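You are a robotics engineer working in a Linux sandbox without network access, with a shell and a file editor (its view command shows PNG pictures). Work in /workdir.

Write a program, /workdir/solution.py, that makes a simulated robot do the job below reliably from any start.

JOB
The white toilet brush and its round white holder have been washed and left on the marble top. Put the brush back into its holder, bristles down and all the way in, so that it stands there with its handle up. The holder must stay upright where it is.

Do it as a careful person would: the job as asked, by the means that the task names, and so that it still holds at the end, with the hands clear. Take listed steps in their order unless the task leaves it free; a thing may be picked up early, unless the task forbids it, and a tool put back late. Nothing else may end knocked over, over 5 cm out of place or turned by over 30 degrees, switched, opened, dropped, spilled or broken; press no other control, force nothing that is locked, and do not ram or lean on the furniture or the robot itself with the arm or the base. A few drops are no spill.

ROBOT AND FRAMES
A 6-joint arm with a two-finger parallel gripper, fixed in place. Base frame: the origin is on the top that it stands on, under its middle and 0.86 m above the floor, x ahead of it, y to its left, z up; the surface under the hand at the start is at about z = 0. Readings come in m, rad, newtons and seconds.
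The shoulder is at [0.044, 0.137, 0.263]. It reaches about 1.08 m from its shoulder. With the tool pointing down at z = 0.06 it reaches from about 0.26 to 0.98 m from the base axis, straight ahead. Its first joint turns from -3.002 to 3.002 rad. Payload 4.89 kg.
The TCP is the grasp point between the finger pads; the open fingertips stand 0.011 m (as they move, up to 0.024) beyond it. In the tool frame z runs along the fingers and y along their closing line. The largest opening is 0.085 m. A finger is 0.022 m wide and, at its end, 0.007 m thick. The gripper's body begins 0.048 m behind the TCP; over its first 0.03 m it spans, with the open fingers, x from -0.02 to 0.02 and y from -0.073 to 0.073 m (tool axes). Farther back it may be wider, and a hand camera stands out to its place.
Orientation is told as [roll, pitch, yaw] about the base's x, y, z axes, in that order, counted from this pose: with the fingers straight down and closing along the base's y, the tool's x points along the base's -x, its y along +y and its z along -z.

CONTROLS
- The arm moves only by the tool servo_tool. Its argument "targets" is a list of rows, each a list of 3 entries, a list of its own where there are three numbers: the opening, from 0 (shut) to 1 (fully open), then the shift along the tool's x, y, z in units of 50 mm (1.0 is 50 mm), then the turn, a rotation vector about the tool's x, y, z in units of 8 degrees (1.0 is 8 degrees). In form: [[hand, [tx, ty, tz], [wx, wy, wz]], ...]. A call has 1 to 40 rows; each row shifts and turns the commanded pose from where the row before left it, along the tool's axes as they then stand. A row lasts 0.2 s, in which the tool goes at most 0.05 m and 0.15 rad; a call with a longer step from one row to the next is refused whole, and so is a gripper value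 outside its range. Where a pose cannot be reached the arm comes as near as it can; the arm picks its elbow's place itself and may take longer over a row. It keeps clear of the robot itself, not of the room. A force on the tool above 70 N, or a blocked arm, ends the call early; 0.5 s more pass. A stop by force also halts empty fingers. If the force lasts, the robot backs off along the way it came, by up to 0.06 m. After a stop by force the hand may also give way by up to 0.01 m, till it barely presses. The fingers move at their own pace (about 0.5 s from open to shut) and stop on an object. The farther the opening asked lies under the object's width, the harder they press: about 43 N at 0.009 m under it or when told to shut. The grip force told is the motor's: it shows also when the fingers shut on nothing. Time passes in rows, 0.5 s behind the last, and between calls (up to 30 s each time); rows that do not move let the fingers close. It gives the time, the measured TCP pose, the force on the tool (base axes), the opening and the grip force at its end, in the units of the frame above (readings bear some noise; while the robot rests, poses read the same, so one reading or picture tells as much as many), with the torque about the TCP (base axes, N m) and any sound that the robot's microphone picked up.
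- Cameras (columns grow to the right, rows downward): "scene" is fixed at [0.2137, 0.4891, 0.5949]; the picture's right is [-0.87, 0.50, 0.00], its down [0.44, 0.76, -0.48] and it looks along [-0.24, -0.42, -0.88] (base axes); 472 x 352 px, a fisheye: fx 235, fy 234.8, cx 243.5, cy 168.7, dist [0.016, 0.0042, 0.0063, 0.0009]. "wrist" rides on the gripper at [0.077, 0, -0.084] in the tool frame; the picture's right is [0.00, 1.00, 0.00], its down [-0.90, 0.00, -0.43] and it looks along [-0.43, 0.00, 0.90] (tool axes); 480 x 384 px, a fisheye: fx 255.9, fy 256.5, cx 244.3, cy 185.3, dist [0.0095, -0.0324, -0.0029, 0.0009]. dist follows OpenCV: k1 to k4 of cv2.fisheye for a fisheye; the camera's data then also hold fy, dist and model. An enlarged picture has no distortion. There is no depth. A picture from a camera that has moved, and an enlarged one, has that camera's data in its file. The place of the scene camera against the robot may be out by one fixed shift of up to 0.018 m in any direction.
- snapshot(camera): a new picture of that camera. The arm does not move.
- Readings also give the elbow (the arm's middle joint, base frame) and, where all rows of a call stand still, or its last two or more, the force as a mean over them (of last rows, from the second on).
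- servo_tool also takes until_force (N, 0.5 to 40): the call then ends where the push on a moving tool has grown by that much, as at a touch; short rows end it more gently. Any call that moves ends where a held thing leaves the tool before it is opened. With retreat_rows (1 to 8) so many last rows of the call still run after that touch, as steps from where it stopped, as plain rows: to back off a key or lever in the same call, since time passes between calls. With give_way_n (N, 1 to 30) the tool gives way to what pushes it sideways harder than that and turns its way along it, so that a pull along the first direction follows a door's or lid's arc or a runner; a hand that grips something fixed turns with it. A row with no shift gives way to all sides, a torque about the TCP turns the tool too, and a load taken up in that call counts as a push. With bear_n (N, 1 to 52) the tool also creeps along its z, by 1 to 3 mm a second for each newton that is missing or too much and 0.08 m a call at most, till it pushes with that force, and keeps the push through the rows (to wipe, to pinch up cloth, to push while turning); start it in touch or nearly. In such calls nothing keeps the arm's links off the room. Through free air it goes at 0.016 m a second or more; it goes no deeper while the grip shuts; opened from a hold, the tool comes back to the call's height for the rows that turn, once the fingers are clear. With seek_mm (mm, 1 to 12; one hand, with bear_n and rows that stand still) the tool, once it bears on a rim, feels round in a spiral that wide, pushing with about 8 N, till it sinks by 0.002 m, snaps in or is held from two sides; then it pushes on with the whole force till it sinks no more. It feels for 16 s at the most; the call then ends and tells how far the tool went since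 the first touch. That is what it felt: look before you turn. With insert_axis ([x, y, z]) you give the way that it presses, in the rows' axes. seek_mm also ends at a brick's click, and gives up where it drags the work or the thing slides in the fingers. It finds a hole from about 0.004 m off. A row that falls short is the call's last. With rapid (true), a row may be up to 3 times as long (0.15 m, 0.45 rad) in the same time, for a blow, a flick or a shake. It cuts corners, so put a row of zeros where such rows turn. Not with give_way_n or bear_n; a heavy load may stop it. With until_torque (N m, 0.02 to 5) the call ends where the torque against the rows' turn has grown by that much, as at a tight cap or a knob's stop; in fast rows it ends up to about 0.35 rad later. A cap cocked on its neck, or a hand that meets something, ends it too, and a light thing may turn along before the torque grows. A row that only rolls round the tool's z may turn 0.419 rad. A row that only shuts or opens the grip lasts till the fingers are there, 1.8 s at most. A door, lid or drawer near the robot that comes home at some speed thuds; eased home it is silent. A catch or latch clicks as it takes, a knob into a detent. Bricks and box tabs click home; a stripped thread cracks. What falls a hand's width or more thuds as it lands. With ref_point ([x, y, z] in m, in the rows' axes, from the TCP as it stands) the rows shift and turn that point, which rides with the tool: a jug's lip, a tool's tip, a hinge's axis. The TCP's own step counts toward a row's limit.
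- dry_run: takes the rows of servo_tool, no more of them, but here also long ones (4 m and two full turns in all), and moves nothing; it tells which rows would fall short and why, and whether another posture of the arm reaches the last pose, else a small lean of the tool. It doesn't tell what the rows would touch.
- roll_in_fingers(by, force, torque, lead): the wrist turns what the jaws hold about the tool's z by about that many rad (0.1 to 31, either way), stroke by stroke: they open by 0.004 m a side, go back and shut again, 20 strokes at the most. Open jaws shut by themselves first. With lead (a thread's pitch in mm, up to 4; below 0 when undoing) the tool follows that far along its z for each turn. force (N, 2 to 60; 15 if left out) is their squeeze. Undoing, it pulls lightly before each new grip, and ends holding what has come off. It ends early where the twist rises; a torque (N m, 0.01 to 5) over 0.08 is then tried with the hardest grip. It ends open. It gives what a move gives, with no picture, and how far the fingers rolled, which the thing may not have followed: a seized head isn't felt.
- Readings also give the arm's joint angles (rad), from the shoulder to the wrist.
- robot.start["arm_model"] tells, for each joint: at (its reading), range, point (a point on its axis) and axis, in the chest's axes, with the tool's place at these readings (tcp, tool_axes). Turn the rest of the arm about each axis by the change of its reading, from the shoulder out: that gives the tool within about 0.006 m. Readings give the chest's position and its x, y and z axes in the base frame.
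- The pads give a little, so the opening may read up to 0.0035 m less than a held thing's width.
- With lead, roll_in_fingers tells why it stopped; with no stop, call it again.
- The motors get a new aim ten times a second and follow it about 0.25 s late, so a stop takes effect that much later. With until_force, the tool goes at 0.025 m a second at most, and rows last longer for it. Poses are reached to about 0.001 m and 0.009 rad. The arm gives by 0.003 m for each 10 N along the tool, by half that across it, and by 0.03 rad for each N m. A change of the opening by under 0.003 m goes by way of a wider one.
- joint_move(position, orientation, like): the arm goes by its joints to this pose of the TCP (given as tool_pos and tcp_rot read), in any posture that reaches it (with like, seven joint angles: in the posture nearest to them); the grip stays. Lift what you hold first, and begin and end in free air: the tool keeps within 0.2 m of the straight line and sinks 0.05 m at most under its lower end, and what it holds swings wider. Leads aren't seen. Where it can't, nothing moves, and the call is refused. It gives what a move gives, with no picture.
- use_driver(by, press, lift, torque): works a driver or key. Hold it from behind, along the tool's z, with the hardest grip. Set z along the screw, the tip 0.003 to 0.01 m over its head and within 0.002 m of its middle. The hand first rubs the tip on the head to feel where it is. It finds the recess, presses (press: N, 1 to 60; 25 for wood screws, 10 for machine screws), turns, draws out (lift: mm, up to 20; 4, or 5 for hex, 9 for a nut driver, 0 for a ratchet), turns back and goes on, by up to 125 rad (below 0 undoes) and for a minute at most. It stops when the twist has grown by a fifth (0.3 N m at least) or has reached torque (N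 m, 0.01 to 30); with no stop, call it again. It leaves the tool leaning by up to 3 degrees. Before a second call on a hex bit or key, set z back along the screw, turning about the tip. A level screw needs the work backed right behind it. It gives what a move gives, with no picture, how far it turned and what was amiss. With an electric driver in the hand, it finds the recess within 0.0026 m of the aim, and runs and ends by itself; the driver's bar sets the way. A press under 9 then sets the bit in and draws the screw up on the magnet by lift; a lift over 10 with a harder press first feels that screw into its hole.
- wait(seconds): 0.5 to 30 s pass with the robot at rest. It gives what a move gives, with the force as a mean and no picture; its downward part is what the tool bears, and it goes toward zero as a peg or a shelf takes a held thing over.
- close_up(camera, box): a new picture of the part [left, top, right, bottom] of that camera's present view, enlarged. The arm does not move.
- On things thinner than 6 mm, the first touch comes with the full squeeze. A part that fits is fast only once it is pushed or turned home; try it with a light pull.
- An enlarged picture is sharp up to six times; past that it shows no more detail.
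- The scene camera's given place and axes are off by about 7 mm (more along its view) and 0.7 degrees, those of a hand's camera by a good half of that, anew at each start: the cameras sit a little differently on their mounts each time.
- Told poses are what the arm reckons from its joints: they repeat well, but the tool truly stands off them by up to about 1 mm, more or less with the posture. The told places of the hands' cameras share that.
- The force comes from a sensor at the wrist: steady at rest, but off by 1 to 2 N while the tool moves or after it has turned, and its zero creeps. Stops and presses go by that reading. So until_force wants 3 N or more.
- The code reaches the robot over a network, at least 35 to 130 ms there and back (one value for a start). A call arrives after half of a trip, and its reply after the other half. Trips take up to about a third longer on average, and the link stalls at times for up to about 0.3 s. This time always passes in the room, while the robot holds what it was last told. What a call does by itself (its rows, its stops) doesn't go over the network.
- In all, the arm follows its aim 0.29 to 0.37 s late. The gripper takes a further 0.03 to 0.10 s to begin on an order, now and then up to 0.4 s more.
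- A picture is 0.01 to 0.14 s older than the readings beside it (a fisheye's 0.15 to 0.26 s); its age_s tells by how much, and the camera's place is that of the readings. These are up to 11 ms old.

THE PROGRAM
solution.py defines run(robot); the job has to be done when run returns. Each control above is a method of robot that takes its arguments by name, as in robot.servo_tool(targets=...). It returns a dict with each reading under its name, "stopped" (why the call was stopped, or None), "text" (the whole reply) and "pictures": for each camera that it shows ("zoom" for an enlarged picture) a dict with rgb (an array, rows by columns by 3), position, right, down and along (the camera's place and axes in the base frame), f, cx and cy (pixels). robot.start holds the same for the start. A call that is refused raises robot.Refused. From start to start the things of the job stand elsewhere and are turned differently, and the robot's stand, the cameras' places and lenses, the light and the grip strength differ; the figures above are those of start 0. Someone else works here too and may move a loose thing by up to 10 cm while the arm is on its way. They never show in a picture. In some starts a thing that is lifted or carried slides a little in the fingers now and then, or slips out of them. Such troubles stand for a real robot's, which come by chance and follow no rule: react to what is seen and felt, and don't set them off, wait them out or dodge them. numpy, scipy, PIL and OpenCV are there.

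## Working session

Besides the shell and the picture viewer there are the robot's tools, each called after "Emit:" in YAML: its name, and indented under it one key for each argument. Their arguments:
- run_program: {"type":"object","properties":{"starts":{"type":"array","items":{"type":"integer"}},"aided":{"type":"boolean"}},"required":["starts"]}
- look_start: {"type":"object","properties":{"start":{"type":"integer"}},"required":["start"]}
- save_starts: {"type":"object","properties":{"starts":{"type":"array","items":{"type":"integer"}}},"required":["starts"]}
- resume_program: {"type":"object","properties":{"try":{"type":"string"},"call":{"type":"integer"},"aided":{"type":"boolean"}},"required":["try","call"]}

Start 0 reads:
clock: 0.0
tool_pos: [0.5272, 0.1892, 0.3434]
tcp_rot: [0.0, 0.0, 0.002]
ft_force: [0.0, 0.0, 0.0]
moment: [0.0, 0.0, 0.0]
grip_width: 0.0853
grip_force: 0.0
joint angles: [0.115, 0.017, 0.0, 1.819, 1.836, 1.571, 0.115]
elbow: [0.0669, 0.0081, 0.6879]
chest position: [-0.0, 0.0001, 0.2631]
chest axes: [[1.0, 0.0002, 0.0], [-0.0002, 1.0, 0.0], [0.0, 0.0, 1.0]]
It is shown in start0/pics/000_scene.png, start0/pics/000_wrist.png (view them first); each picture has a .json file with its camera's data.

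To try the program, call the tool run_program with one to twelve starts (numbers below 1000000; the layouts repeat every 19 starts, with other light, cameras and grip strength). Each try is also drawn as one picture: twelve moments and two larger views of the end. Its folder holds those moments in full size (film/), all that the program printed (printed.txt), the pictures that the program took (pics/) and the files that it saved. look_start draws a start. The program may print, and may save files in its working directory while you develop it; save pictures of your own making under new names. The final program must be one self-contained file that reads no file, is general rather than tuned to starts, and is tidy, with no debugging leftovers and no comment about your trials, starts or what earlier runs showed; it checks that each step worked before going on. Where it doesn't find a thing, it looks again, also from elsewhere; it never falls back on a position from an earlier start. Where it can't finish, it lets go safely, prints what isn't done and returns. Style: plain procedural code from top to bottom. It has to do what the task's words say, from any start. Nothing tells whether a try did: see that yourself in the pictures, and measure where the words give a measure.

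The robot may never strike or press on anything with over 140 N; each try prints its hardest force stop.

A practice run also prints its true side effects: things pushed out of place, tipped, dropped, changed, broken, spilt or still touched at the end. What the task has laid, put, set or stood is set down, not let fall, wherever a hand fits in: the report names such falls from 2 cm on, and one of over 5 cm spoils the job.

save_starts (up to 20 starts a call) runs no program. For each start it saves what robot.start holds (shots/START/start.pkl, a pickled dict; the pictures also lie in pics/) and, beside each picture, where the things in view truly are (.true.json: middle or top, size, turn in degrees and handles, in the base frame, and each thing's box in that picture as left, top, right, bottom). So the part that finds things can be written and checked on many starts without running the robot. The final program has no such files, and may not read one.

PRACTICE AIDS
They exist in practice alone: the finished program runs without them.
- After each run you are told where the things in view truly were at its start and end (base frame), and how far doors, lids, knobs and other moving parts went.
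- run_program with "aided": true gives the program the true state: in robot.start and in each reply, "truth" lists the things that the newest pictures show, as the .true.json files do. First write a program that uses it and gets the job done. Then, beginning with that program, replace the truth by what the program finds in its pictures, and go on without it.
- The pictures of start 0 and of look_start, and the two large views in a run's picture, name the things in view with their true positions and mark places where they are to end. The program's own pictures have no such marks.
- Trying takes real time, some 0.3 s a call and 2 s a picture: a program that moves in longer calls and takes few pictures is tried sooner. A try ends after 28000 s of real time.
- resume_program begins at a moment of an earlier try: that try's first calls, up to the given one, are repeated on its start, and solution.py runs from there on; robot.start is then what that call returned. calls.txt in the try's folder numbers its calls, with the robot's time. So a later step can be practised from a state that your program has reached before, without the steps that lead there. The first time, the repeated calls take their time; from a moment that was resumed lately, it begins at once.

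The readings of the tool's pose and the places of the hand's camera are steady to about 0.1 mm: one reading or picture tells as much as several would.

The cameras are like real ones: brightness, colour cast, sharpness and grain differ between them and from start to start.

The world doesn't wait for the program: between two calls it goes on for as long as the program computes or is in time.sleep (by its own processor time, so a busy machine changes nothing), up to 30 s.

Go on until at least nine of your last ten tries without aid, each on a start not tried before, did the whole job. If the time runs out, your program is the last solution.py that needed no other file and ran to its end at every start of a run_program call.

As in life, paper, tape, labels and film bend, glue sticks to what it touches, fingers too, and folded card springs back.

```bash
cd /workdir; ls -laR . | head -50; cat start0/pics/*.json
```

```text
.:
total 16
drwxr-xr-x  4 agent agent 4096 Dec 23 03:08 .
drwxr-xr-x 22 root  root  4096 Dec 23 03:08 ..
drwxr-xr-x  2 agent agent 4096 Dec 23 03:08 pics
drwxr-xr-x  3 agent agent 4096 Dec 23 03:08 start0

./pics:
total 8
drwxr-xr-x 2 agent agent 4096 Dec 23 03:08 .
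drwxr-xr-x 4 agent agent 4096 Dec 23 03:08 ..

./start0:
total 12
drwxr-xr-x 3 agent agent 4096 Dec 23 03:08 .
drwxr-xr-x 4 agent agent 4096 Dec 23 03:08 ..
drwxr-xr-x 2 agent agent 4096 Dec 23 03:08 pics

./start0/pics:
total 548
drwxr-xr-x 2 agent agent   4096 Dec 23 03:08 .
drwxr-xr-x 3 agent agent   4096 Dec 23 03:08 ..
-rw-r--r-- 1 agent agent    272 Jan  1  1970 000_scene.json
-rw-r--r-- 1 agent agent 250640 Jan  1  1970 000_scene.png
-rw-r--r-- 1 agent agent    272 Jan  1  1970 000_wrist.json
-rw-r--r-- 1 agent agent 288093 Jan  1  1970 000_wrist.png
{"position": [0.2137, 0.4891, 0.5949], "right": [-0.8652, 0.5015, 0.0], "down": [0.4395, 0.7582, -0.4816], "along": [-0.2415, -0.4167, -0.8764], "f": 235.0, "cx": 243.5, "cy": 168.7, "fy": 234.8, "dist": [0.016, 0.0042, 0.0063, 0.0009], "model": "fisheye", "age_s": 0.194}{"position": [0.4497, 0.1887, 0.4269], "right": [-0.0008, 1.0, 0.0005], "down": [0.9019, 0.0006, 0.4319], "along": [0.4319, 0.0008, -0.9019], "f": 255.9, "cx": 244.3, "cy": 185.3, "fy": 256.5, "dist": [0.0095, -0.0324, -0.0029, 0.0009], "model": "fisheye", "age_s": 0.169}
```

View /workdir/start0/pics/000_scene.png

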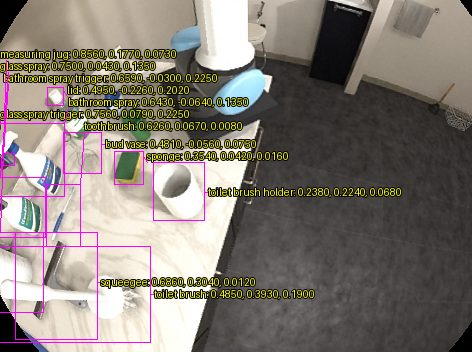

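View /workdir/start0/pics/000_wrist.png

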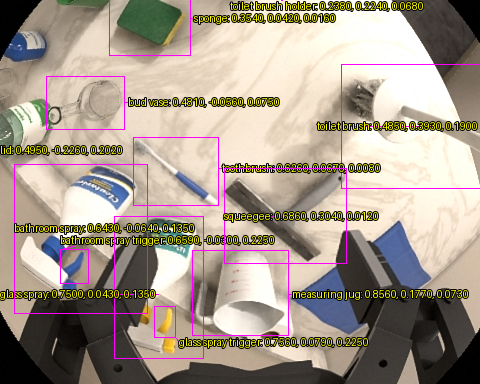

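Emit:
save_starts:
  starts: [0,1,2,3,4,5,6,7,8,9,10,11,12,13,14,15,16,17,18]

```text
shots/0: start.pkl, pics/000_scene.true.json, pics/000_wrist.true.json
shots/1: start.pkl, pics/000_scene.true.json, pics/000_wrist.true.json
shots/2: start.pkl, pics/000_scene.true.json, pics/000_wrist.true.json
shots/3: start.pkl, pics/000_scene.true.json, pics/000_wrist.true.json
shots/4: start.pkl, pics/000_scene.true.json, pics/000_wrist.true.json
shots/5: start.pkl, pics/000_scene.true.json, pics/000_wrist.true.json
shots/6: start.pkl, pics/000_scene.true.json, pics/000_wrist.true.json
shots/7: start.pkl, pics/000_scene.true.json, pics/000_wrist.true.json
shots/8: start.pkl, pics/000_scene.true.json, pics/000_wrist.true.json
shots/9: start.pkl, pics/000_scene.true.json, pics/000_wrist.true.json
shots/10: start.pkl, pics/000_scene.true.json, pics/000_wrist.true.json
shots/11: start.pkl, pics/000_scene.true.json, pics/000_wrist.true.json
shots/12: start.pkl, pics/000_scene.true.json, pics/000_wrist.true.json
shots/13: start.pkl, pics/000_scene.true.json, pics/000_wrist.true.json
shots/14: start.pkl, pics/000_scene.true.json, pics/000_wrist.true.json
shots/15: start.pkl, pics/000_scene.true.json, pics/000_wrist.true.json
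shots/16: start.pkl, pics/000_scene.true.json, pics/000_wrist.true.json
shots/17: start.pkl, pics/000_scene.true.json, pics/000_wrist.true.json
shots/18: start.pkl, pics/000_scene.true.json, pics/000_wrist.true.json
```

Emit:
look_start:
  start: 1

```text
clock: 0.0
tool_pos: [0.2028, 0.4904, 0.3462]
tcp_rot: [0.0, 0.0, 0.0]
ft_force: [0.0, 0.0, 0.0]
moment: [0.0, 0.0, 0.0]
grip_width: 0.0853
grip_force: 0.1
joint angles: [1.023, 0.033, 0.0, 1.794, 1.827, 1.571, 1.023]
elbow: [0.0611, 0.0149, 0.6879]
chest position: [-0.0, -0.0001, 0.263]
chest axes: [[1.0, -0.0002, 0.0], [0.0002, 1.0, 0.0], [0.0, 0.0, 1.0]]
pictures: runs/002_start1/pics/000_scene.png, runs/002_start1/pics/000_wrist.png
```

```bash
cd /workdir; ls shots/0/pics; cat shots/0/pics/000_scene.true.json; echo; python -c "
import pickle
d=pickle.load(open('shots/0/start.pkl','rb'))
for k,v in d.items():
    if k!='pictures': print(k,v)
print({k:{a:(b if a!='rgb' else b.shape) for a,b in v.items()} for k,v in d['pictures'].items()})
"; nproc; free -g; python -V; pip list 2>/dev/null
```

```text
000_scene.json
000_scene.png
000_scene.true.json
000_wrist.json
000_wrist.png
000_wrist.true.json
{"time_s": 0.0, "things": [{"name": "toilet brush", "centre": [0.485, 0.393, 0.19], "size": [0.093, 0.093, 0.38], "yaw": -149.0, "tilt": 0, "foot_top_z": [0.0, 0.381], "handles": [[0.485, 0.393, 0.338]], "box": [-10, 246, 150, 342]}, {"name": "glass spray trigger", "centre": [0.756, 0.079, 0.225], "handles": [[0.757, 0.085, 0.22]], "moves": "turns", "axis": [-0.98, 0.17, 0.0], "pivot": [0.755, 0.075, 0.248], "now": -0.0, "shut_open": [0.0, 20.0], "box": [-17, 207, -9, 213]}, {"name": "bathroom spray trigger", "centre": [0.659, -0.03, 0.225], "handles": [[0.662, -0.024, 0.22]], "moves": "turns", "axis": [-0.91, 0.42, 0.0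], "pivot": [0.657, -0.034, 0.248], "now": -0.0, "shut_open": [0.0, 20.0], "box": [3, 153, 14, 165]}, {"name": "glass spray", "centre": [0.75, 0.043, 0.135], "size": [0.111, 0.058, 0.27], "yaw": -100.0, "tilt": 0, "foot_top_z": [0.0, 0.27], "box": [-28, 177, 45, 237]}, {"name": "toothbrush", "centre": [0.626, 0.067, 0.008], "size": [0.19, 0.015, 0.017], "yaw": -132.0, "tilt": 0, "foot_top_z": [0.0, 0.017], "handles": [[0.651, 0.096, 0.004]], "box": [46, 184, 80, 246]}, {"name": "bathroom spray", "centre": [0.643, -0.064, 0.135], "size": [0.111, 0.058, 0.27], "yaw": -115.0, "tilt": 0, "foot_top_z": [0.0, 0.27], "box": [-4, 123, 64, 196]}, {"name": "squeegee", "centre": [0.686, 0.304, 0.012], "size": [0.25, 0.18, 0.025], "yaw": -135.0, "tilt": 0, "foot_top_z": [0.0, 0.025], "handles": [[0.662, 0.328, 0.012]], "box": [15, 232, 97, 339]}, {"name": "bud vase", "centre": [0.481, -0.056, 0.075], "size": [0.069, 0.069, 0.15], "yaw": -135.0, "tilt": 0, "foot_top_z": [0.0, 0.15], "box": [63, 132, 101, 173]}, {"name": "sponge", "centre": [0.354, 0.042, 0.016], "corners": [[0.354, -0.011, 0.003], [0.403, 0.064, 0.003], [0.353, 0.096, 0.003], [0.304, 0.021, 0.029]], "top_z": 0.032, "box": [114, 151, 143, 184]}, {"name": "toilet brush holder", "centre": [0.238, 0.224, 0.068], "size": [0.1, 0.1, 0.135], "yaw": 81.0, "tilt": 0, "foot_top_z": [0.0, 0.135], "box": [153, 162, 204, 220]}, {"name": "measuring jug", "centre": [0.856, 0.177, 0.073], "size": [0.173, 0.12, 0.145], "yaw": -75.0, "tilt": 0, "foot_top_z": [0.0, 0.145], "handles": [[0.876, 0.099, 0.08]], "box": [-30, 232, 43, 312]}, {"name": "lid", "centre": [0.495, -0.226, 0.202], "size": [0.038, 0.038, 0.03], "yaw": -135.0, "tilt": 0, "foot_top_z": [0.187, 0.217], "box": [47, 87, 63, 105]}]}
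stopped None
text clock: 0.0
tool_pos: [0.5272, 0.1892, 0.3434]
tcp_rot: [0.0, 0.0, 0.002]
ft_force: [0.0, 0.0, 0.0]
moment: [0.0, 0.0, 0.0]
grip_width: 0.0853
grip_force: 0.0
joint angles: [0.115, 0.017, 0.0, 1.819, 1.836, 1.571, 0.115]
elbow: [0.0669, 0.0081, 0.6879]
chest position: [-0.0, 0.0001, 0.2631]
chest axes: [[1.0, 0.0002, 0.0], [-0.0002, 1.0, 0.0], [0.0, 0.0, 1.0]]
clock 0.0
tool_pos [0.5272, 0.1892, 0.3434]
tcp_rot [0.0, 0.0, 0.002]
ft_force [0.0, 0.0, 0.0]
moment [0.0, 0.0, 0.0]
grip_width 0.0853
grip_force 0.0
joint angles [0.115, 0.017, 0.0, 1.819, 1.836, 1.571, 0.115]
elbow [0.0669, 0.0081, 0.6879]
chest position [-0.0, 0.0001, 0.2631]
chest axes [[1.0, 0.0002, 0.0], [-0.0002, 1.0, 0.0], [0.0, 0.0, 1.0]]
arm_model {'at': [0.11554, 0.0178, 0.0, 1.81828, 1.83678, 1.57062, 0.11449], 'range': [[-2.96706, 2.96706], [-1.65806, 1.95477], [0.0, 0.0], [0.03491, 2.86234], [-1.15192, 4.76475], [-2.96706, 2.96706], [-3.05433, 3.05433]], 'point': [[0.06, 0.0, 0.0], [0.0441, 0.1371, 0.0], [0.0441, 0.1371, 0.0], [0.0667, 0.0078, 0.425], [0.4424, 0.0514, 0.3222], [0.4278, 0.1776, 0.3222], [0.5272, 0.1891, 0.2223]], 'axis': [[0.0, 0.0, 1.0], [-0.1153, 0.9933, 0.0], [0.0, 0.0, 0.0], [-0.1153, 0.9933, 0.0], [0.1153, -0.9933, 0.0], [-0.9933, -0.1153, -0.0007], [0.0007, 0.0003, -1.0]], 'slides': [False, False, False, False, False, False, False], 'tcp': [0.5273, 0.1892, 0.0802], 'tool_axes': [[-1.0, -0.001, -0.0007], [-0.001, 1.0, 0.0003], [0.0007, 0.0003, -1.0]]}
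{'scene': {'position': array([0.2137, 0.4891, 0.5949]), 'right': array([-0.8652,  0.5015,  0.    ]), 'down': array([ 0.4395,  0.7582, -0.4816]), 'along': array([-0.2415, -0.4167, -0.8764]), 'f': 235.0, 'cx': 243.5, 'cy': 168.7, 'fy': 234.8, 'dist': array([0.016 , 0.0042, 0.0063, 0.0009]), 'model': 'fisheye', 'age_s': 0.194, 'rgb': (352, 472, 3)}, 'wrist': {'position': array([0.4497, 0.1887, 0.4269]), 'right': array([-8.e-04,  1.e+00,  5.e-04]), 'down': array([9.019e-01, 6.000e-04, 4.319e-01]), 'along': array([ 4.319e-01,  8.000e-04, -9.019e-01]), 'f': 255.9, 'cx': 244.3, 'cy': 185.3, 'fy': 256.5, 'dist': array([ 0.0095, -0.0324, -0.0029,  0.0009]), 'model': 'fisheye', 'age_s': 0.169, 'rgb': (384, 480, 3)}}
2
               total        used        free      shared  buff/cache   available
Mem:               3           0           3           0           0           3
Swap:              0           0           0
Python 3.13.15
```

```bash
cd /workdir; cat > mont.py <<'E'
from PIL import Image
import pickle, json
for cam in ['scene','wrist']:
  for part,rng in enumerate([range(0,9),range(9,19)]):
    W=Image.new('RGB',(480*4,384*3))
    for i,s in enumerate(rng):
        d=pickle.load(open(f'shots/{s}/start.pkl','rb'))
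        W.paste(Image.fromarray(d['pictures'][cam]['rgb']),((i%4)*480,(i//4)*384))
    W.save(f'pics/m_{cam}{part}.png')
for s in range(19):
    d=pickle.load(open(f'shots/{s}/start.pkl','rb'))
    print(s,d['tool_pos'],d['pictures']['scene']['position'],d['pictures']['scene']['along'])
    for cam in ['scene','wrist']:
        t=json.load(open(f'shots/{s}/pics/000_{cam}.true.json'))
        t=t if isinstance(t,list) else t.get('things',t)
        for o in t:
            if 'toilet' in str(o): print('   ',cam,o)
E
python mont.py
```

```text
0 [0.5272, 0.1892, 0.3434] [0.2137 0.4891 0.5949] [-0.2415 -0.4167 -0.8764]
    scene {'name': 'toilet brush', 'centre': [0.485, 0.393, 0.19], 'size': [0.093, 0.093, 0.38], 'yaw': -149.0, 'tilt': 0, 'foot_top_z': [0.0, 0.381], 'handles': [[0.485, 0.393, 0.338]], 'box': [-10, 246, 150, 342]}
    scene {'name': 'toilet brush holder', 'centre': [0.238, 0.224, 0.068], 'size': [0.1, 0.1, 0.135], 'yaw': 81.0, 'tilt': 0, 'foot_top_z': [0.0, 0.135], 'box': [153, 162, 204, 220]}
    wrist {'name': 'toilet brush', 'centre': [0.485, 0.393, 0.19], 'size': [0.093, 0.093, 0.38], 'yaw': -149.0, 'tilt': 0, 'foot_top_z': [0.0, 0.381], 'handles': [[0.485, 0.393, 0.338]], 'box': [341, 64, 522, 188]}
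    wrist {'name': 'toilet brush holder', 'centre': [0.238, 0.224, 0.068], 'size': [0.1, 0.1, 0.135], 'yaw': 81.0, 'tilt': 0, 'foot_top_z': [0.0, 0.135], 'box': [230, -92, 335, -14]}
1 [0.2028, 0.4904, 0.3462] [ 0.3797 -0.4925  0.7631] [-0.777   0.2838 -0.562 ]
    scene {'name': 'toilet brush', 'centre': [0.053, 0.59, 0.19], 'size': [0.093, 0.093, 0.38], 'yaw': -176.0, 'tilt': 0, 'foot_top_z': [0.0, 0.381], 'handles': [[0.053, 0.59, 0.338]], 'box': [410, 153, 451, 223]}
    scene {'name': 'toilet brush', 'top': [0.022, 0.433, 0.006], 'size': [0.07, 0.07], 'yaw': 167.0}
    scene {'name': 'toilet brush holder', 'centre': [0.022, 0.433, 0.068], 'size': [0.1, 0.1, 0.135], 'yaw': 167.0, 'tilt': 0, 'foot_top_z': [0.0, 0.135], 'box': [386, 195, 416, 232]}
    wrist {'name': 'toilet brush', 'centre': [0.053, 0.59, 0.19], 'size': [0.093, 0.093, 0.38], 'yaw': -176.0, 'tilt': 0, 'foot_top_z': [0.0, 0.381], 'handles': [[0.053, 0.59, 0.338]], 'box': [268, -92, 515, 113]}
    wrist {'name': 'toilet brush', 'top': [0.022, 0.433, 0.006], 'size': [0.07, 0.07], 'yaw': 167.0}
    wrist {'name': 'toilet brush holder', 'centre': [0.022, 0.433, 0.068], 'size': [0.1, 0.1, 0.135], 'yaw': 167.0, 'tilt': 0, 'foot_top_z': [0.0, 0.135], 'box': [144, -43, 241, 49]}
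2 [0.0225, 0.4909, 0.2805] [0.0655 0.6413 0.5987] [ 0.5906 -0.3345 -0.7344]
    scene {'name': 'toilet brush', 'centre': [0.028, 0.73, 0.19], 'size': [0.093, 0.093, 0.38], 'yaw': -125.0, 'tilt': 0, 'foot_top_z': [0.0, 0.381], 'handles': [[0.028, 0.73, 0.338]], 'box': [128, 349, 237, 441]}
    scene {'name': 'toilet brush', 'top': [0.154, 0.589, 0.006], 'size': [0.07, 0.07], 'yaw': 160.0}
    scene {'name': 'toilet brush holder', 'centre': [0.154, 0.589, 0.068], 'size': [0.1, 0.1, 0.135], 'yaw': 160.0, 'tilt': 0, 'foot_top_z': [0.0, 0.135], 'box': [220, 271, 270, 324]}
    wrist {'name': 'toilet brush', 'centre': [0.028, 0.73, 0.19], 'size': [0.093, 0.093, 0.38], 'yaw': -125.0, 'tilt': 0, 'foot_top_z': [0.0, 0.381], 'handles': [[0.028, 0.73, 0.338]], 'box': [377, 109, 519, 264]}
    wrist {'name': 'toilet brush', 'top': [0.154, 0.589, 0.006], 'size': [0.07, 0.07], 'yaw': 160.0}
    wrist {'name': 'toilet brush holder', 'centre': [0.154, 0.589, 0.068], 'size': [0.1, 0.1, 0.135], 'yaw': 160.0, 'tilt': 0, 'foot_top_z': [0.0, 0.135], 'box': [277, 175, 352, 284]}
3 [0.2537, 0.4503, 0.2903] [0.0554 0.6603 0.7545] [ 0.2077  0.393  -0.8958]
    scene {'name': 'toilet brush', 'centre': [0.032, 0.804, 0.19], 'size': [0.093, 0.093, 0.38], 'yaw': 44.0, 'tilt': 0, 'foot_top_z': [0.0, 0.381], 'handles': [[0.032, 0.804, 0.338]], 'box': [181, 207, 227, 256]}
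    scene {'name': 'toilet brush', 'top': [-0.001, 0.484, 0.006], 'size': [0.07, 0.07], 'yaw': -74.0}
    scene {'name': 'toilet brush holder', 'centre': [-0.001, 0.484, 0.068], 'size': [0.1, 0.1, 0.135], 'yaw': -74.0, 'tilt': 0, 'foot_top_z': [0.0, 0.135], 'box': [236, 322, 276, 368]}
    wrist {'name': 'toilet brush', 'centre': [0.032, 0.804, 0.19], 'size': [0.093, 0.093, 0.38], 'yaw': 44.0, 'tilt': 0, 'foot_top_z': [0.0, 0.381], 'handles': [[0.032, 0.804, 0.338]], 'box': [389, -52, 505, 74]}
    wrist {'name': 'toilet brush', 'top': [-0.001, 0.484, 0.006], 'size': [0.07, 0.07], 'yaw': -74.0}
    wrist {'name': 'toilet brush holder', 'centre': [-0.001, 0.484, 0.068], 'size': [0.1, 0.1, 0.135], 'yaw': -74.0, 'tilt': 0, 'foot_top_z': [0.0, 0.135], 'box': [218, -92, 347, -4]}
4 [0.2037, 0.5978, 0.3204] [0.0385 0.6358 0.5991] [-0.439  -0.5404 -0.7178]
    scene {'name': 'toilet brush', 'centre': [0.021, 0.696, 0.19], 'size': [0.093, 0.093, 0.38], 'yaw': 159.0, 'tilt': 0, 'foot_top_z': [0.0, 0.381], 'handles': [[0.021, 0.696, 0.338]], 'box': [245, 336, 322, 391]}
    scene {'name': 'toilet brush', 'top': [0.144, 0.518, 0.006], 'size': [0.07, 0.07], 'yaw': -44.0}
    scene {'name': 'toilet brush holder', 'centre': [0.144, 0.518, 0.068], 'size': [0.1, 0.1, 0.135], 'yaw': -44.0, 'tilt': 0, 'foot_top_z': [0.0, 0.135], 'box': [133, 301, 201, 356]}
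    wrist {'name': 'toilet brush', 'centre': [0.021, 0.696, 0.19], 'size': [0.093, 0.093, 0.38], 'yaw': 159.0, 'tilt': 0, 'foot_top_z': [0.0, 0.381], 'handles': [[0.021, 0.696, 0.338]], 'box': [270, -92, 478, 77]}
    wrist {'name': 'toilet brush', 'top': [0.144, 0.518, 0.006], 'size': [0.07, 0.07], 'yaw': -44.0}
    wrist {'name': 'toilet brush holder', 'centre': [0.144, 0.518, 0.068], 'size': [0.1, 0.1, 0.135], 'yaw': -44.0, 'tilt': 0, 'foot_top_z': [0.0, 0.135], 'box': [123, 42, 225, 134]}
5 [-0.1333, 0.4141, 0.3508] [0.0437 0.6605 0.7547] [-0.2395  0.4009 -0.8843]
    scene {'name': 'toilet brush', 'centre': [0.062, 0.783, 0.19], 'size': [0.093, 0.093, 0.38], 'yaw': 112.0, 'tilt': 0, 'foot_top_z': [0.0, 0.381], 'handles': [[0.062, 0.783, 0.338]], 'box': [259, 207, 303, 256]}
    scene {'name': 'toilet brush', 'top': [0.019, 0.537, 0.006], 'size': [0.07, 0.07], 'yaw': 150.0}
    scene {'name': 'toilet brush holder', 'centre': [0.019, 0.537, 0.068], 'size': [0.1, 0.1, 0.135], 'yaw': 150.0, 'tilt': 0, 'foot_top_z': [0.0, 0.135], 'box': [194, 287, 236, 327]}
    wrist {'name': 'toilet brush', 'centre': [0.062, 0.783, 0.19], 'size': [0.093, 0.093, 0.38], 'yaw': 112.0, 'tilt': 0, 'foot_top_z': [0.0, 0.381], 'handles': [[0.062, 0.783, 0.338]], 'box': [354, 193, 521, 406]}
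    wrist {'name': 'toilet brush', 'top': [0.019, 0.537, 0.006], 'size': [0.07, 0.07], 'yaw': 150.0}
    wrist {'name': 'toilet brush holder', 'centre': [0.019, 0.537, 0.068], 'size': [0.1, 0.1, 0.135], 'yaw': 150.0, 'tilt': 0, 'foot_top_z': [0.0, 0.135], 'box': [283, 172, 357, 262]}
6 [-0.1695, 0.5713, 0.3163] [0.3825 0.6452 0.7591] [-0.6692 -0.1848 -0.7198]
    scene {'name': 'toilet brush', 'centre': [0.046, 0.771, 0.19], 'size': [0.093, 0.093, 0.38], 'yaw': -108.0, 'tilt': 0, 'foot_top_z': [0.0, 0.381], 'handles': [[0.046, 0.771, 0.338]], 'box': [297, 194, 349, 274]}
    scene {'name': 'toilet brush holder', 'centre': [0.055, 0.37, 0.068], 'size': [0.1, 0.1, 0.135], 'yaw': 74.0, 'tilt': 0, 'foot_top_z': [0.0, 0.135], 'box': [171, 208, 208, 253]}
    wrist {'name': 'toilet brush', 'centre': [0.046, 0.771, 0.19], 'size': [0.093, 0.093, 0.38], 'yaw': -108.0, 'tilt': 0, 'foot_top_z': [0.0, 0.381], 'handles': [[0.046, 0.771, 0.338]], 'box': [315, 212, 444, 407]}
    wrist {'name': 'toilet brush holder', 'centre': [0.055, 0.37, 0.068], 'size': [0.1, 0.1, 0.135], 'yaw': 74.0, 'tilt': 0, 'foot_top_z': [0.0, 0.135], 'box': [95, 210, 174, 297]}
7 [0.4559, 0.4173, 0.2805] [0.0712 0.6644 0.6123] [ 0.8083  0.5485 -0.214 ]
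    scene {'name': 'toilet brush', 'centre': [0.523, 0.453, 0.19], 'size': [0.093, 0.093, 0.38], 'yaw': 153.0, 'tilt': 0, 'foot_top_z': [0.0, 0.381], 'handles': [[0.523, 0.453, 0.338]], 'box': [387, 252, 473, 388]}
    scene {'name': 'toilet brush', 'top': [0.361, 0.388, 0.006], 'size': [0.07, 0.07], 'yaw': -25.0}
    scene {'name': 'toilet brush holder', 'centre': [0.361, 0.388, 0.068], 'size': [0.1, 0.1, 0.135], 'yaw': -25.0, 'tilt': 0, 'foot_top_z': [0.0, 0.135], 'box': [411, 370, 475, 415]}
    wrist {'name': 'toilet brush', 'centre': [0.523, 0.453, 0.19], 'size': [0.093, 0.093, 0.38], 'yaw': 153.0, 'tilt': 0, 'foot_top_z': [0.0, 0.381], 'handles': [[0.523, 0.453, 0.338]], 'box': [232, 146, 339, 369]}
    wrist {'name': 'toilet brush', 'top': [0.361, 0.388, 0.006], 'size': [0.07, 0.07], 'yaw': -25.0}
    wrist {'name': 'toilet brush holder', 'centre': [0.361, 0.388, 0.068], 'size': [0.1, 0.1, 0.135], 'yaw': -25.0, 'tilt': 0, 'foot_top_z': [0.0, 0.135], 'box': [151, 0, 264, 104]}
8 [0.3007, 0.2446, 0.357] [0.0485 0.6437 0.5926] [-0.0575 -0.2427 -0.9684]
    scene {'name': 'toilet brush', 'centre': [0.07, 0.689, 0.19], 'size': [0.093, 0.093, 0.38], 'yaw': 154.0, 'tilt': 0, 'foot_top_z': [0.0, 0.381], 'handles': [[0.07, 0.689, 0.338]], 'box': [211, 235, 260, 306]}
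    scene {'name': 'toilet brush', 'top': [0.134, 0.497, 0.006], 'size': [0.07, 0.07], 'yaw': 83.0}
    scene {'name': 'toilet brush holder', 'centre': [0.134, 0.497, 0.068], 'size': [0.1, 0.1, 0.135], 'yaw': 83.0, 'tilt': 0, 'foot_top_z': [0.0, 0.135], 'box': [162, 151, 215, 204]}
    wrist {'name': 'toilet brush', 'centre': [0.07, 0.689, 0.19], 'size': [0.093, 0.093, 0.38], 'yaw': 154.0, 'tilt': 0, 'foot_top_z': [0.0, 0.381], 'handles': [[0.07, 0.689, 0.338]], 'box': [416, -27, 506, 79]}
    wrist {'name': 'toilet brush', 'top': [0.134, 0.497, 0.006], 'size': [0.07, 0.07], 'yaw': 83.0}
    wrist {'name': 'toilet brush holder', 'centre': [0.134, 0.497, 0.068], 'size': [0.1, 0.1, 0.135], 'yaw': 83.0, 'tilt': 0, 'foot_top_z': [0.0, 0.135], 'box': [345, -23, 463, 84]}
9 [0.497, 0.2167, 0.3173] [0.4215 0.4855 0.6145] [ 0.8229 -0.5533 -0.1291]
    scene {'name': 'toilet brush', 'centre': [0.754, 0.022, 0.19], 'size': [0.093, 0.093, 0.38], 'yaw': 105.0, 'tilt': 0, 'foot_top_z': [0.0, 0.381], 'handles': [[0.754, 0.022, 0.338]], 'box': [296, 233, 342, 349]}
    scene {'name': 'toilet brush', 'top': [0.385, 0.026, 0.006], 'size': [0.07, 0.07], 'yaw': 67.0}
    scene {'name': 'toilet brush holder', 'centre': [0.385, 0.026, 0.068], 'size': [0.1, 0.1, 0.135], 'yaw': 67.0, 'tilt': 0, 'foot_top_z': [0.0, 0.135], 'box': [384, 338, 475, 425]}
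    wrist {'name': 'toilet brush', 'centre': [0.754, 0.022, 0.19], 'size': [0.093, 0.093, 0.38], 'yaw': 105.0, 'tilt': 0, 'foot_top_z': [0.0, 0.381], 'handles': [[0.754, 0.022, 0.338]], 'box': [27, 228, 198, 445]}
    wrist {'name': 'toilet brush', 'top': [0.385, 0.026, 0.006], 'size': [0.07, 0.07], 'yaw': 67.0}
    wrist {'name': 'toilet brush holder', 'centre': [0.385, 0.026, 0.068], 'size': [0.1, 0.1, 0.135], 'yaw': 67.0, 'tilt': 0, 'foot_top_z': [0.0, 0.135], 'box': [44, 0, 166, 103]}
10 [0.1337, 0.5945, 0.3636] [0.4089 0.4867 0.7571] [ 0.3411 -0.5067 -0.7918]
    scene {'name': 'toilet brush', 'centre': [0.502, 0.512, 0.19], 'size': [0.093, 0.093, 0.38], 'yaw': -119.0, 'tilt': 0, 'foot_top_z': [0.0, 0.381], 'handles': [[0.502, 0.512, 0.338]], 'box': [177, 292, 226, 331]}
    scene {'name': 'toilet brush', 'top': [0.349, 0.4, 0.006], 'size': [0.07, 0.07], 'yaw': 129.0}
    scene {'name': 'toilet brush holder', 'centre': [0.349, 0.4, 0.068], 'size': [0.1, 0.1, 0.135], 'yaw': 129.0, 'tilt': 0, 'foot_top_z': [0.0, 0.135], 'box': [259, 290, 303, 328]}
    wrist {'name': 'toilet brush', 'centre': [0.502, 0.512, 0.19], 'size': [0.093, 0.093, 0.38], 'yaw': -119.0, 'tilt': 0, 'foot_top_z': [0.0, 0.381], 'handles': [[0.502, 0.512, 0.338]], 'box': [179, 264, 227, 338]}
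    wrist {'name': 'toilet brush', 'top': [0.349, 0.4, 0.006], 'size': [0.07, 0.07], 'yaw': 129.0}
    wrist {'name': 'toilet brush holder', 'centre': [0.349, 0.4, 0.068], 'size': [0.1, 0.1, 0.135], 'yaw': 129.0, 'tilt': 0, 'foot_top_z': [0.0, 0.135], 'box': [108, 199, 179, 268]}
11 [0.0808, 0.4859, 0.3295] [0.2118 0.6424 0.5942] [-0.3141 -0.2895 -0.9042]
    scene {'name': 'toilet brush', 'centre': [0.027, 0.731, 0.19], 'size': [0.093, 0.093, 0.38], 'yaw': 23.0, 'tilt': 0, 'foot_top_z': [0.0, 0.381], 'handles': [[0.027, 0.731, 0.338]], 'box': [306, 183, 421, 261]}
    scene {'name': 'toilet brush', 'top': [0.053, 0.441, 0.006], 'size': [0.07, 0.07], 'yaw': 180.0}
    scene {'name': 'toilet brush holder', 'centre': [0.053, 0.441, 0.068], 'size': [0.1, 0.1, 0.135], 'yaw': 180.0, 'tilt': 0, 'foot_top_z': [0.0, 0.135], 'box': [206, 138, 249, 198]}
    wrist {'name': 'toilet brush', 'centre': [0.027, 0.731, 0.19], 'size': [0.093, 0.093, 0.38], 'yaw': 23.0, 'tilt': 0, 'foot_top_z': [0.0, 0.381], 'handles': [[0.027, 0.731, 0.338]], 'box': [364, 62, 521, 168]}
    wrist {'name': 'toilet brush', 'top': [0.053, 0.441, 0.006], 'size': [0.07, 0.07], 'yaw': 180.0}
    wrist {'name': 'toilet brush holder', 'centre': [0.053, 0.441, 0.068], 'size': [0.1, 0.1, 0.135], 'yaw': 180.0, 'tilt': 0, 'foot_top_z': [0.0, 0.135], 'box': [167, 72, 250, 157]}
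12 [0.1128, 0.5546, 0.3874] [ 0.4032 -0.6242  0.7808] [0.1197 0.9866 0.1108]
    scene {'name': 'toilet brush', 'centre': [0.05, 0.839, 0.19], 'size': [0.093, 0.093, 0.38], 'yaw': -160.0, 'tilt': 0, 'foot_top_z': [0.0, 0.381], 'handles': [[0.05, 0.839, 0.338]], 'box': [151, 264, 171, 309]}
    scene {'name': 'toilet brush', 'top': [0.135, 0.458, 0.006], 'size': [0.07, 0.07], 'yaw': 15.0}
    scene {'name': 'toilet brush holder', 'centre': [0.135, 0.458, 0.068], 'size': [0.1, 0.1, 0.135], 'yaw': 15.0, 'tilt': 0, 'foot_top_z': [0.0, 0.135], 'box': [150, 311, 175, 345]}
    wrist {'name': 'toilet brush', 'centre': [0.05, 0.839, 0.19], 'size': [0.093, 0.093, 0.38], 'yaw': -160.0, 'tilt': 0, 'foot_top_z': [0.0, 0.381], 'handles': [[0.05, 0.839, 0.338]], 'box': [365, 62, 520, 156]}
    wrist {'name': 'toilet brush', 'top': [0.135, 0.458, 0.006], 'size': [0.07, 0.07], 'yaw': 15.0}
    wrist {'name': 'toilet brush holder', 'centre': [0.135, 0.458, 0.068], 'size': [0.1, 0.1, 0.135], 'yaw': 15.0, 'tilt': 0, 'foot_top_z': [0.0, 0.135], 'box': [143, 99, 219, 176]}
13 [0.3303, 0.55, 0.2902] [ 0.072  -0.4914  0.7665] [ 0.8396  0.3266 -0.4341]
    scene {'name': 'toilet brush', 'centre': [0.544, 0.48, 0.19], 'size': [0.093, 0.093, 0.38], 'yaw': -175.0, 'tilt': 0, 'foot_top_z': [0.0, 0.381], 'handles': [[0.544, 0.48, 0.338]], 'box': [75, 170, 108, 241]}
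    scene {'name': 'toilet brush', 'top': [0.284, 0.339, 0.006], 'size': [0.07, 0.07], 'yaw': -100.0}
    scene {'name': 'toilet brush holder', 'centre': [0.284, 0.339, 0.068], 'size': [0.1, 0.1, 0.135], 'yaw': -100.0, 'tilt': 0, 'foot_top_z': [0.0, 0.135], 'box': [54, 247, 93, 294]}
    wrist {'name': 'toilet brush', 'centre': [0.544, 0.48, 0.19], 'size': [0.093, 0.093, 0.38], 'yaw': -175.0, 'tilt': 0, 'foot_top_z': [0.0, 0.381], 'handles': [[0.544, 0.48, 0.338]], 'box': [163, 224, 229, 344]}
    wrist {'name': 'toilet brush', 'top': [0.284, 0.339, 0.006], 'size': [0.07, 0.07], 'yaw': -100.0}
    wrist {'name': 'toilet brush holder', 'centre': [0.284, 0.339, 0.068], 'size': [0.1, 0.1, 0.135], 'yaw': -100.0, 'tilt': 0, 'foot_top_z': [0.0, 0.135], 'box': [32, 61, 145, 159]}
14 [0.2665, 0.4193, 0.3847] [0.2172 0.6346 0.5969] [-0.1074 -0.5885 -0.8013]
    scene {'name': 'toilet brush', 'centre': [0.566, 0.558, 0.19], 'size': [0.093, 0.093, 0.38], 'yaw': 81.0, 'tilt': 0, 'foot_top_z': [0.0, 0.381], 'handles': [[0.566, 0.558, 0.338]], 'box': [-24, 240, 121, 323]}
    scene {'name': 'toilet brush', 'top': [0.33, 0.373, 0.006], 'size': [0.07, 0.07], 'yaw': 44.0}
    scene {'name': 'toilet brush holder', 'centre': [0.33, 0.373, 0.068], 'size': [0.1, 0.1, 0.135], 'yaw': 44.0, 'tilt': 0, 'foot_top_z': [0.0, 0.135], 'box': [152, 187, 202, 245]}
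    wrist {'name': 'toilet brush', 'centre': [0.566, 0.558, 0.19], 'size': [0.093, 0.093, 0.38], 'yaw': 81.0, 'tilt': 0, 'foot_top_z': [0.0, 0.381], 'handles': [[0.566, 0.558, 0.338]], 'box': [280, 234, 353, 374]}
    wrist {'name': 'toilet brush', 'top': [0.33, 0.373, 0.006], 'size': [0.07, 0.07], 'yaw': 44.0}
    wrist {'name': 'toilet brush holder', 'centre': [0.33, 0.373, 0.068], 'size': [0.1, 0.1, 0.135], 'yaw': 44.0, 'tilt': 0, 'foot_top_z': [0.0, 0.135], 'box': [178, 120, 246, 203]}
15 [0.2292, 0.4432, 0.3308] [0.3838 0.634  0.765 ] [-0.6218 -0.6107 -0.4903]
    scene {'name': 'toilet brush', 'centre': [0.036, 0.799, 0.19], 'size': [0.093, 0.093, 0.38], 'yaw': -147.0, 'tilt': 0, 'foot_top_z': [0.0, 0.381], 'handles': [[0.036, 0.799, 0.338]], 'box': [353, 303, 448, 383]}
    scene {'name': 'toilet brush holder', 'centre': [-0.006, 0.461, 0.068], 'size': [0.1, 0.1, 0.135], 'yaw': 46.0, 'tilt': 0, 'foot_top_z': [0.0, 0.135], 'box': [276, 272, 315, 319]}
    wrist {'name': 'toilet brush', 'centre': [0.036, 0.799, 0.19], 'size': [0.093, 0.093, 0.38], 'yaw': -147.0, 'tilt': 0, 'foot_top_z': [0.0, 0.381], 'handles': [[0.036, 0.799, 0.338]], 'box': [396, -29, 510, 93]}
    wrist {'name': 'toilet brush holder', 'centre': [-0.006, 0.461, 0.068], 'size': [0.1, 0.1, 0.135], 'yaw': 46.0, 'tilt': 0, 'foot_top_z': [0.0, 0.135], 'box': [218, -81, 323, 12]}
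16 [-0.3035, 0.3612, 0.2956] [0.0422 0.6295 0.6037] [-0.2986 -0.7847 -0.5431]
    scene {'name': 'toilet brush', 'centre': [0.022, 0.628, 0.19], 'size': [0.093, 0.093, 0.38], 'yaw': -21.0, 'tilt': 0, 'foot_top_z': [0.0, 0.381], 'handles': [[0.022, 0.628, 0.338]], 'box': [225, 392, 295, 446]}
    scene {'name': 'toilet brush holder', 'centre': [-0.009, 0.347, 0.068], 'size': [0.1, 0.1, 0.135], 'yaw': -12.0, 'tilt': 0, 'foot_top_z': [0.0, 0.135], 'box': [198, 265, 245, 325]}
    wrist {'name': 'toilet brush', 'centre': [0.022, 0.628, 0.19], 'size': [0.093, 0.093, 0.38], 'yaw': -21.0, 'tilt': 0, 'foot_top_z': [0.0, 0.381], 'handles': [[0.022, 0.628, 0.338]], 'box': [361, 320, 434, 409]}
    wrist {'name': 'toilet brush holder', 'centre': [-0.009, 0.347, 0.068], 'size': [0.1, 0.1, 0.135], 'yaw': -12.0, 'tilt': 0, 'foot_top_z': [0.0, 0.135], 'box': [204, 251, 265, 337]}
17 [0.474, 0.0159, 0.3415] [0.2389 0.6442 0.7607] [ 0.7218 -0.2199 -0.6563]
    scene {'name': 'toilet brush', 'centre': [0.491, 0.416, 0.19], 'size': [0.093, 0.093, 0.38], 'yaw': 120.0, 'tilt': 0, 'foot_top_z': [0.0, 0.381], 'handles': [[0.491, 0.416, 0.338]], 'box': [277, 210, 318, 292]}
    scene {'name': 'toilet brush holder', 'centre': [0.292, 0.182, 0.068], 'size': [0.1, 0.1, 0.135], 'yaw': -26.0, 'tilt': 0, 'foot_top_z': [0.0, 0.135], 'box': [355, 272, 409, 323]}
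    wrist {'name': 'toilet brush', 'centre': [0.491, 0.416, 0.19], 'size': [0.093, 0.093, 0.38], 'yaw': 120.0, 'tilt': 0, 'foot_top_z': [0.0, 0.381], 'handles': [[0.491, 0.416, 0.338]], 'box': [421, 120, 521, 214]}
    wrist {'name': 'toilet brush holder', 'centre': [0.292, 0.182, 0.068], 'size': [0.1, 0.1, 0.135], 'yaw': -26.0, 'tilt': 0, 'foot_top_z': [0.0, 0.135], 'box': [304, -44, 429, 65]}
18 [0.1802, 0.4437, 0.2897] [0.4007 0.6285 0.7629] [ 0.0258 -0.8205 -0.5711]
    scene {'name': 'toilet brush', 'centre': [0.64, 0.614, 0.19], 'size': [0.093, 0.093, 0.38], 'yaw': -64.0, 'tilt': 0, 'foot_top_z': [0.0, 0.381], 'handles': [[0.64, 0.614, 0.338]], 'box': [79, 343, 174, 402]}
    scene {'name': 'toilet brush holder', 'centre': [0.301, 0.374, 0.068], 'size': [0.1, 0.1, 0.135], 'yaw': -160.0, 'tilt': 0, 'foot_top_z': [0.0, 0.135], 'box': [258, 288, 297, 332]}
    wrist {'name': 'toilet brush', 'centre': [0.64, 0.614, 0.19], 'size': [0.093, 0.093, 0.38], 'yaw': -64.0, 'tilt': 0, 'foot_top_z': [0.0, 0.381], 'handles': [[0.64, 0.614, 0.338]], 'box': [293, 306, 348, 367]}
    wrist {'name': 'toilet brush holder', 'centre': [0.301, 0.374, 0.068], 'size': [0.1, 0.1, 0.135], 'yaw': -160.0, 'tilt': 0, 'foot_top_z': [0.0, 0.135], 'box': [151, 168, 230, 276]}
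```

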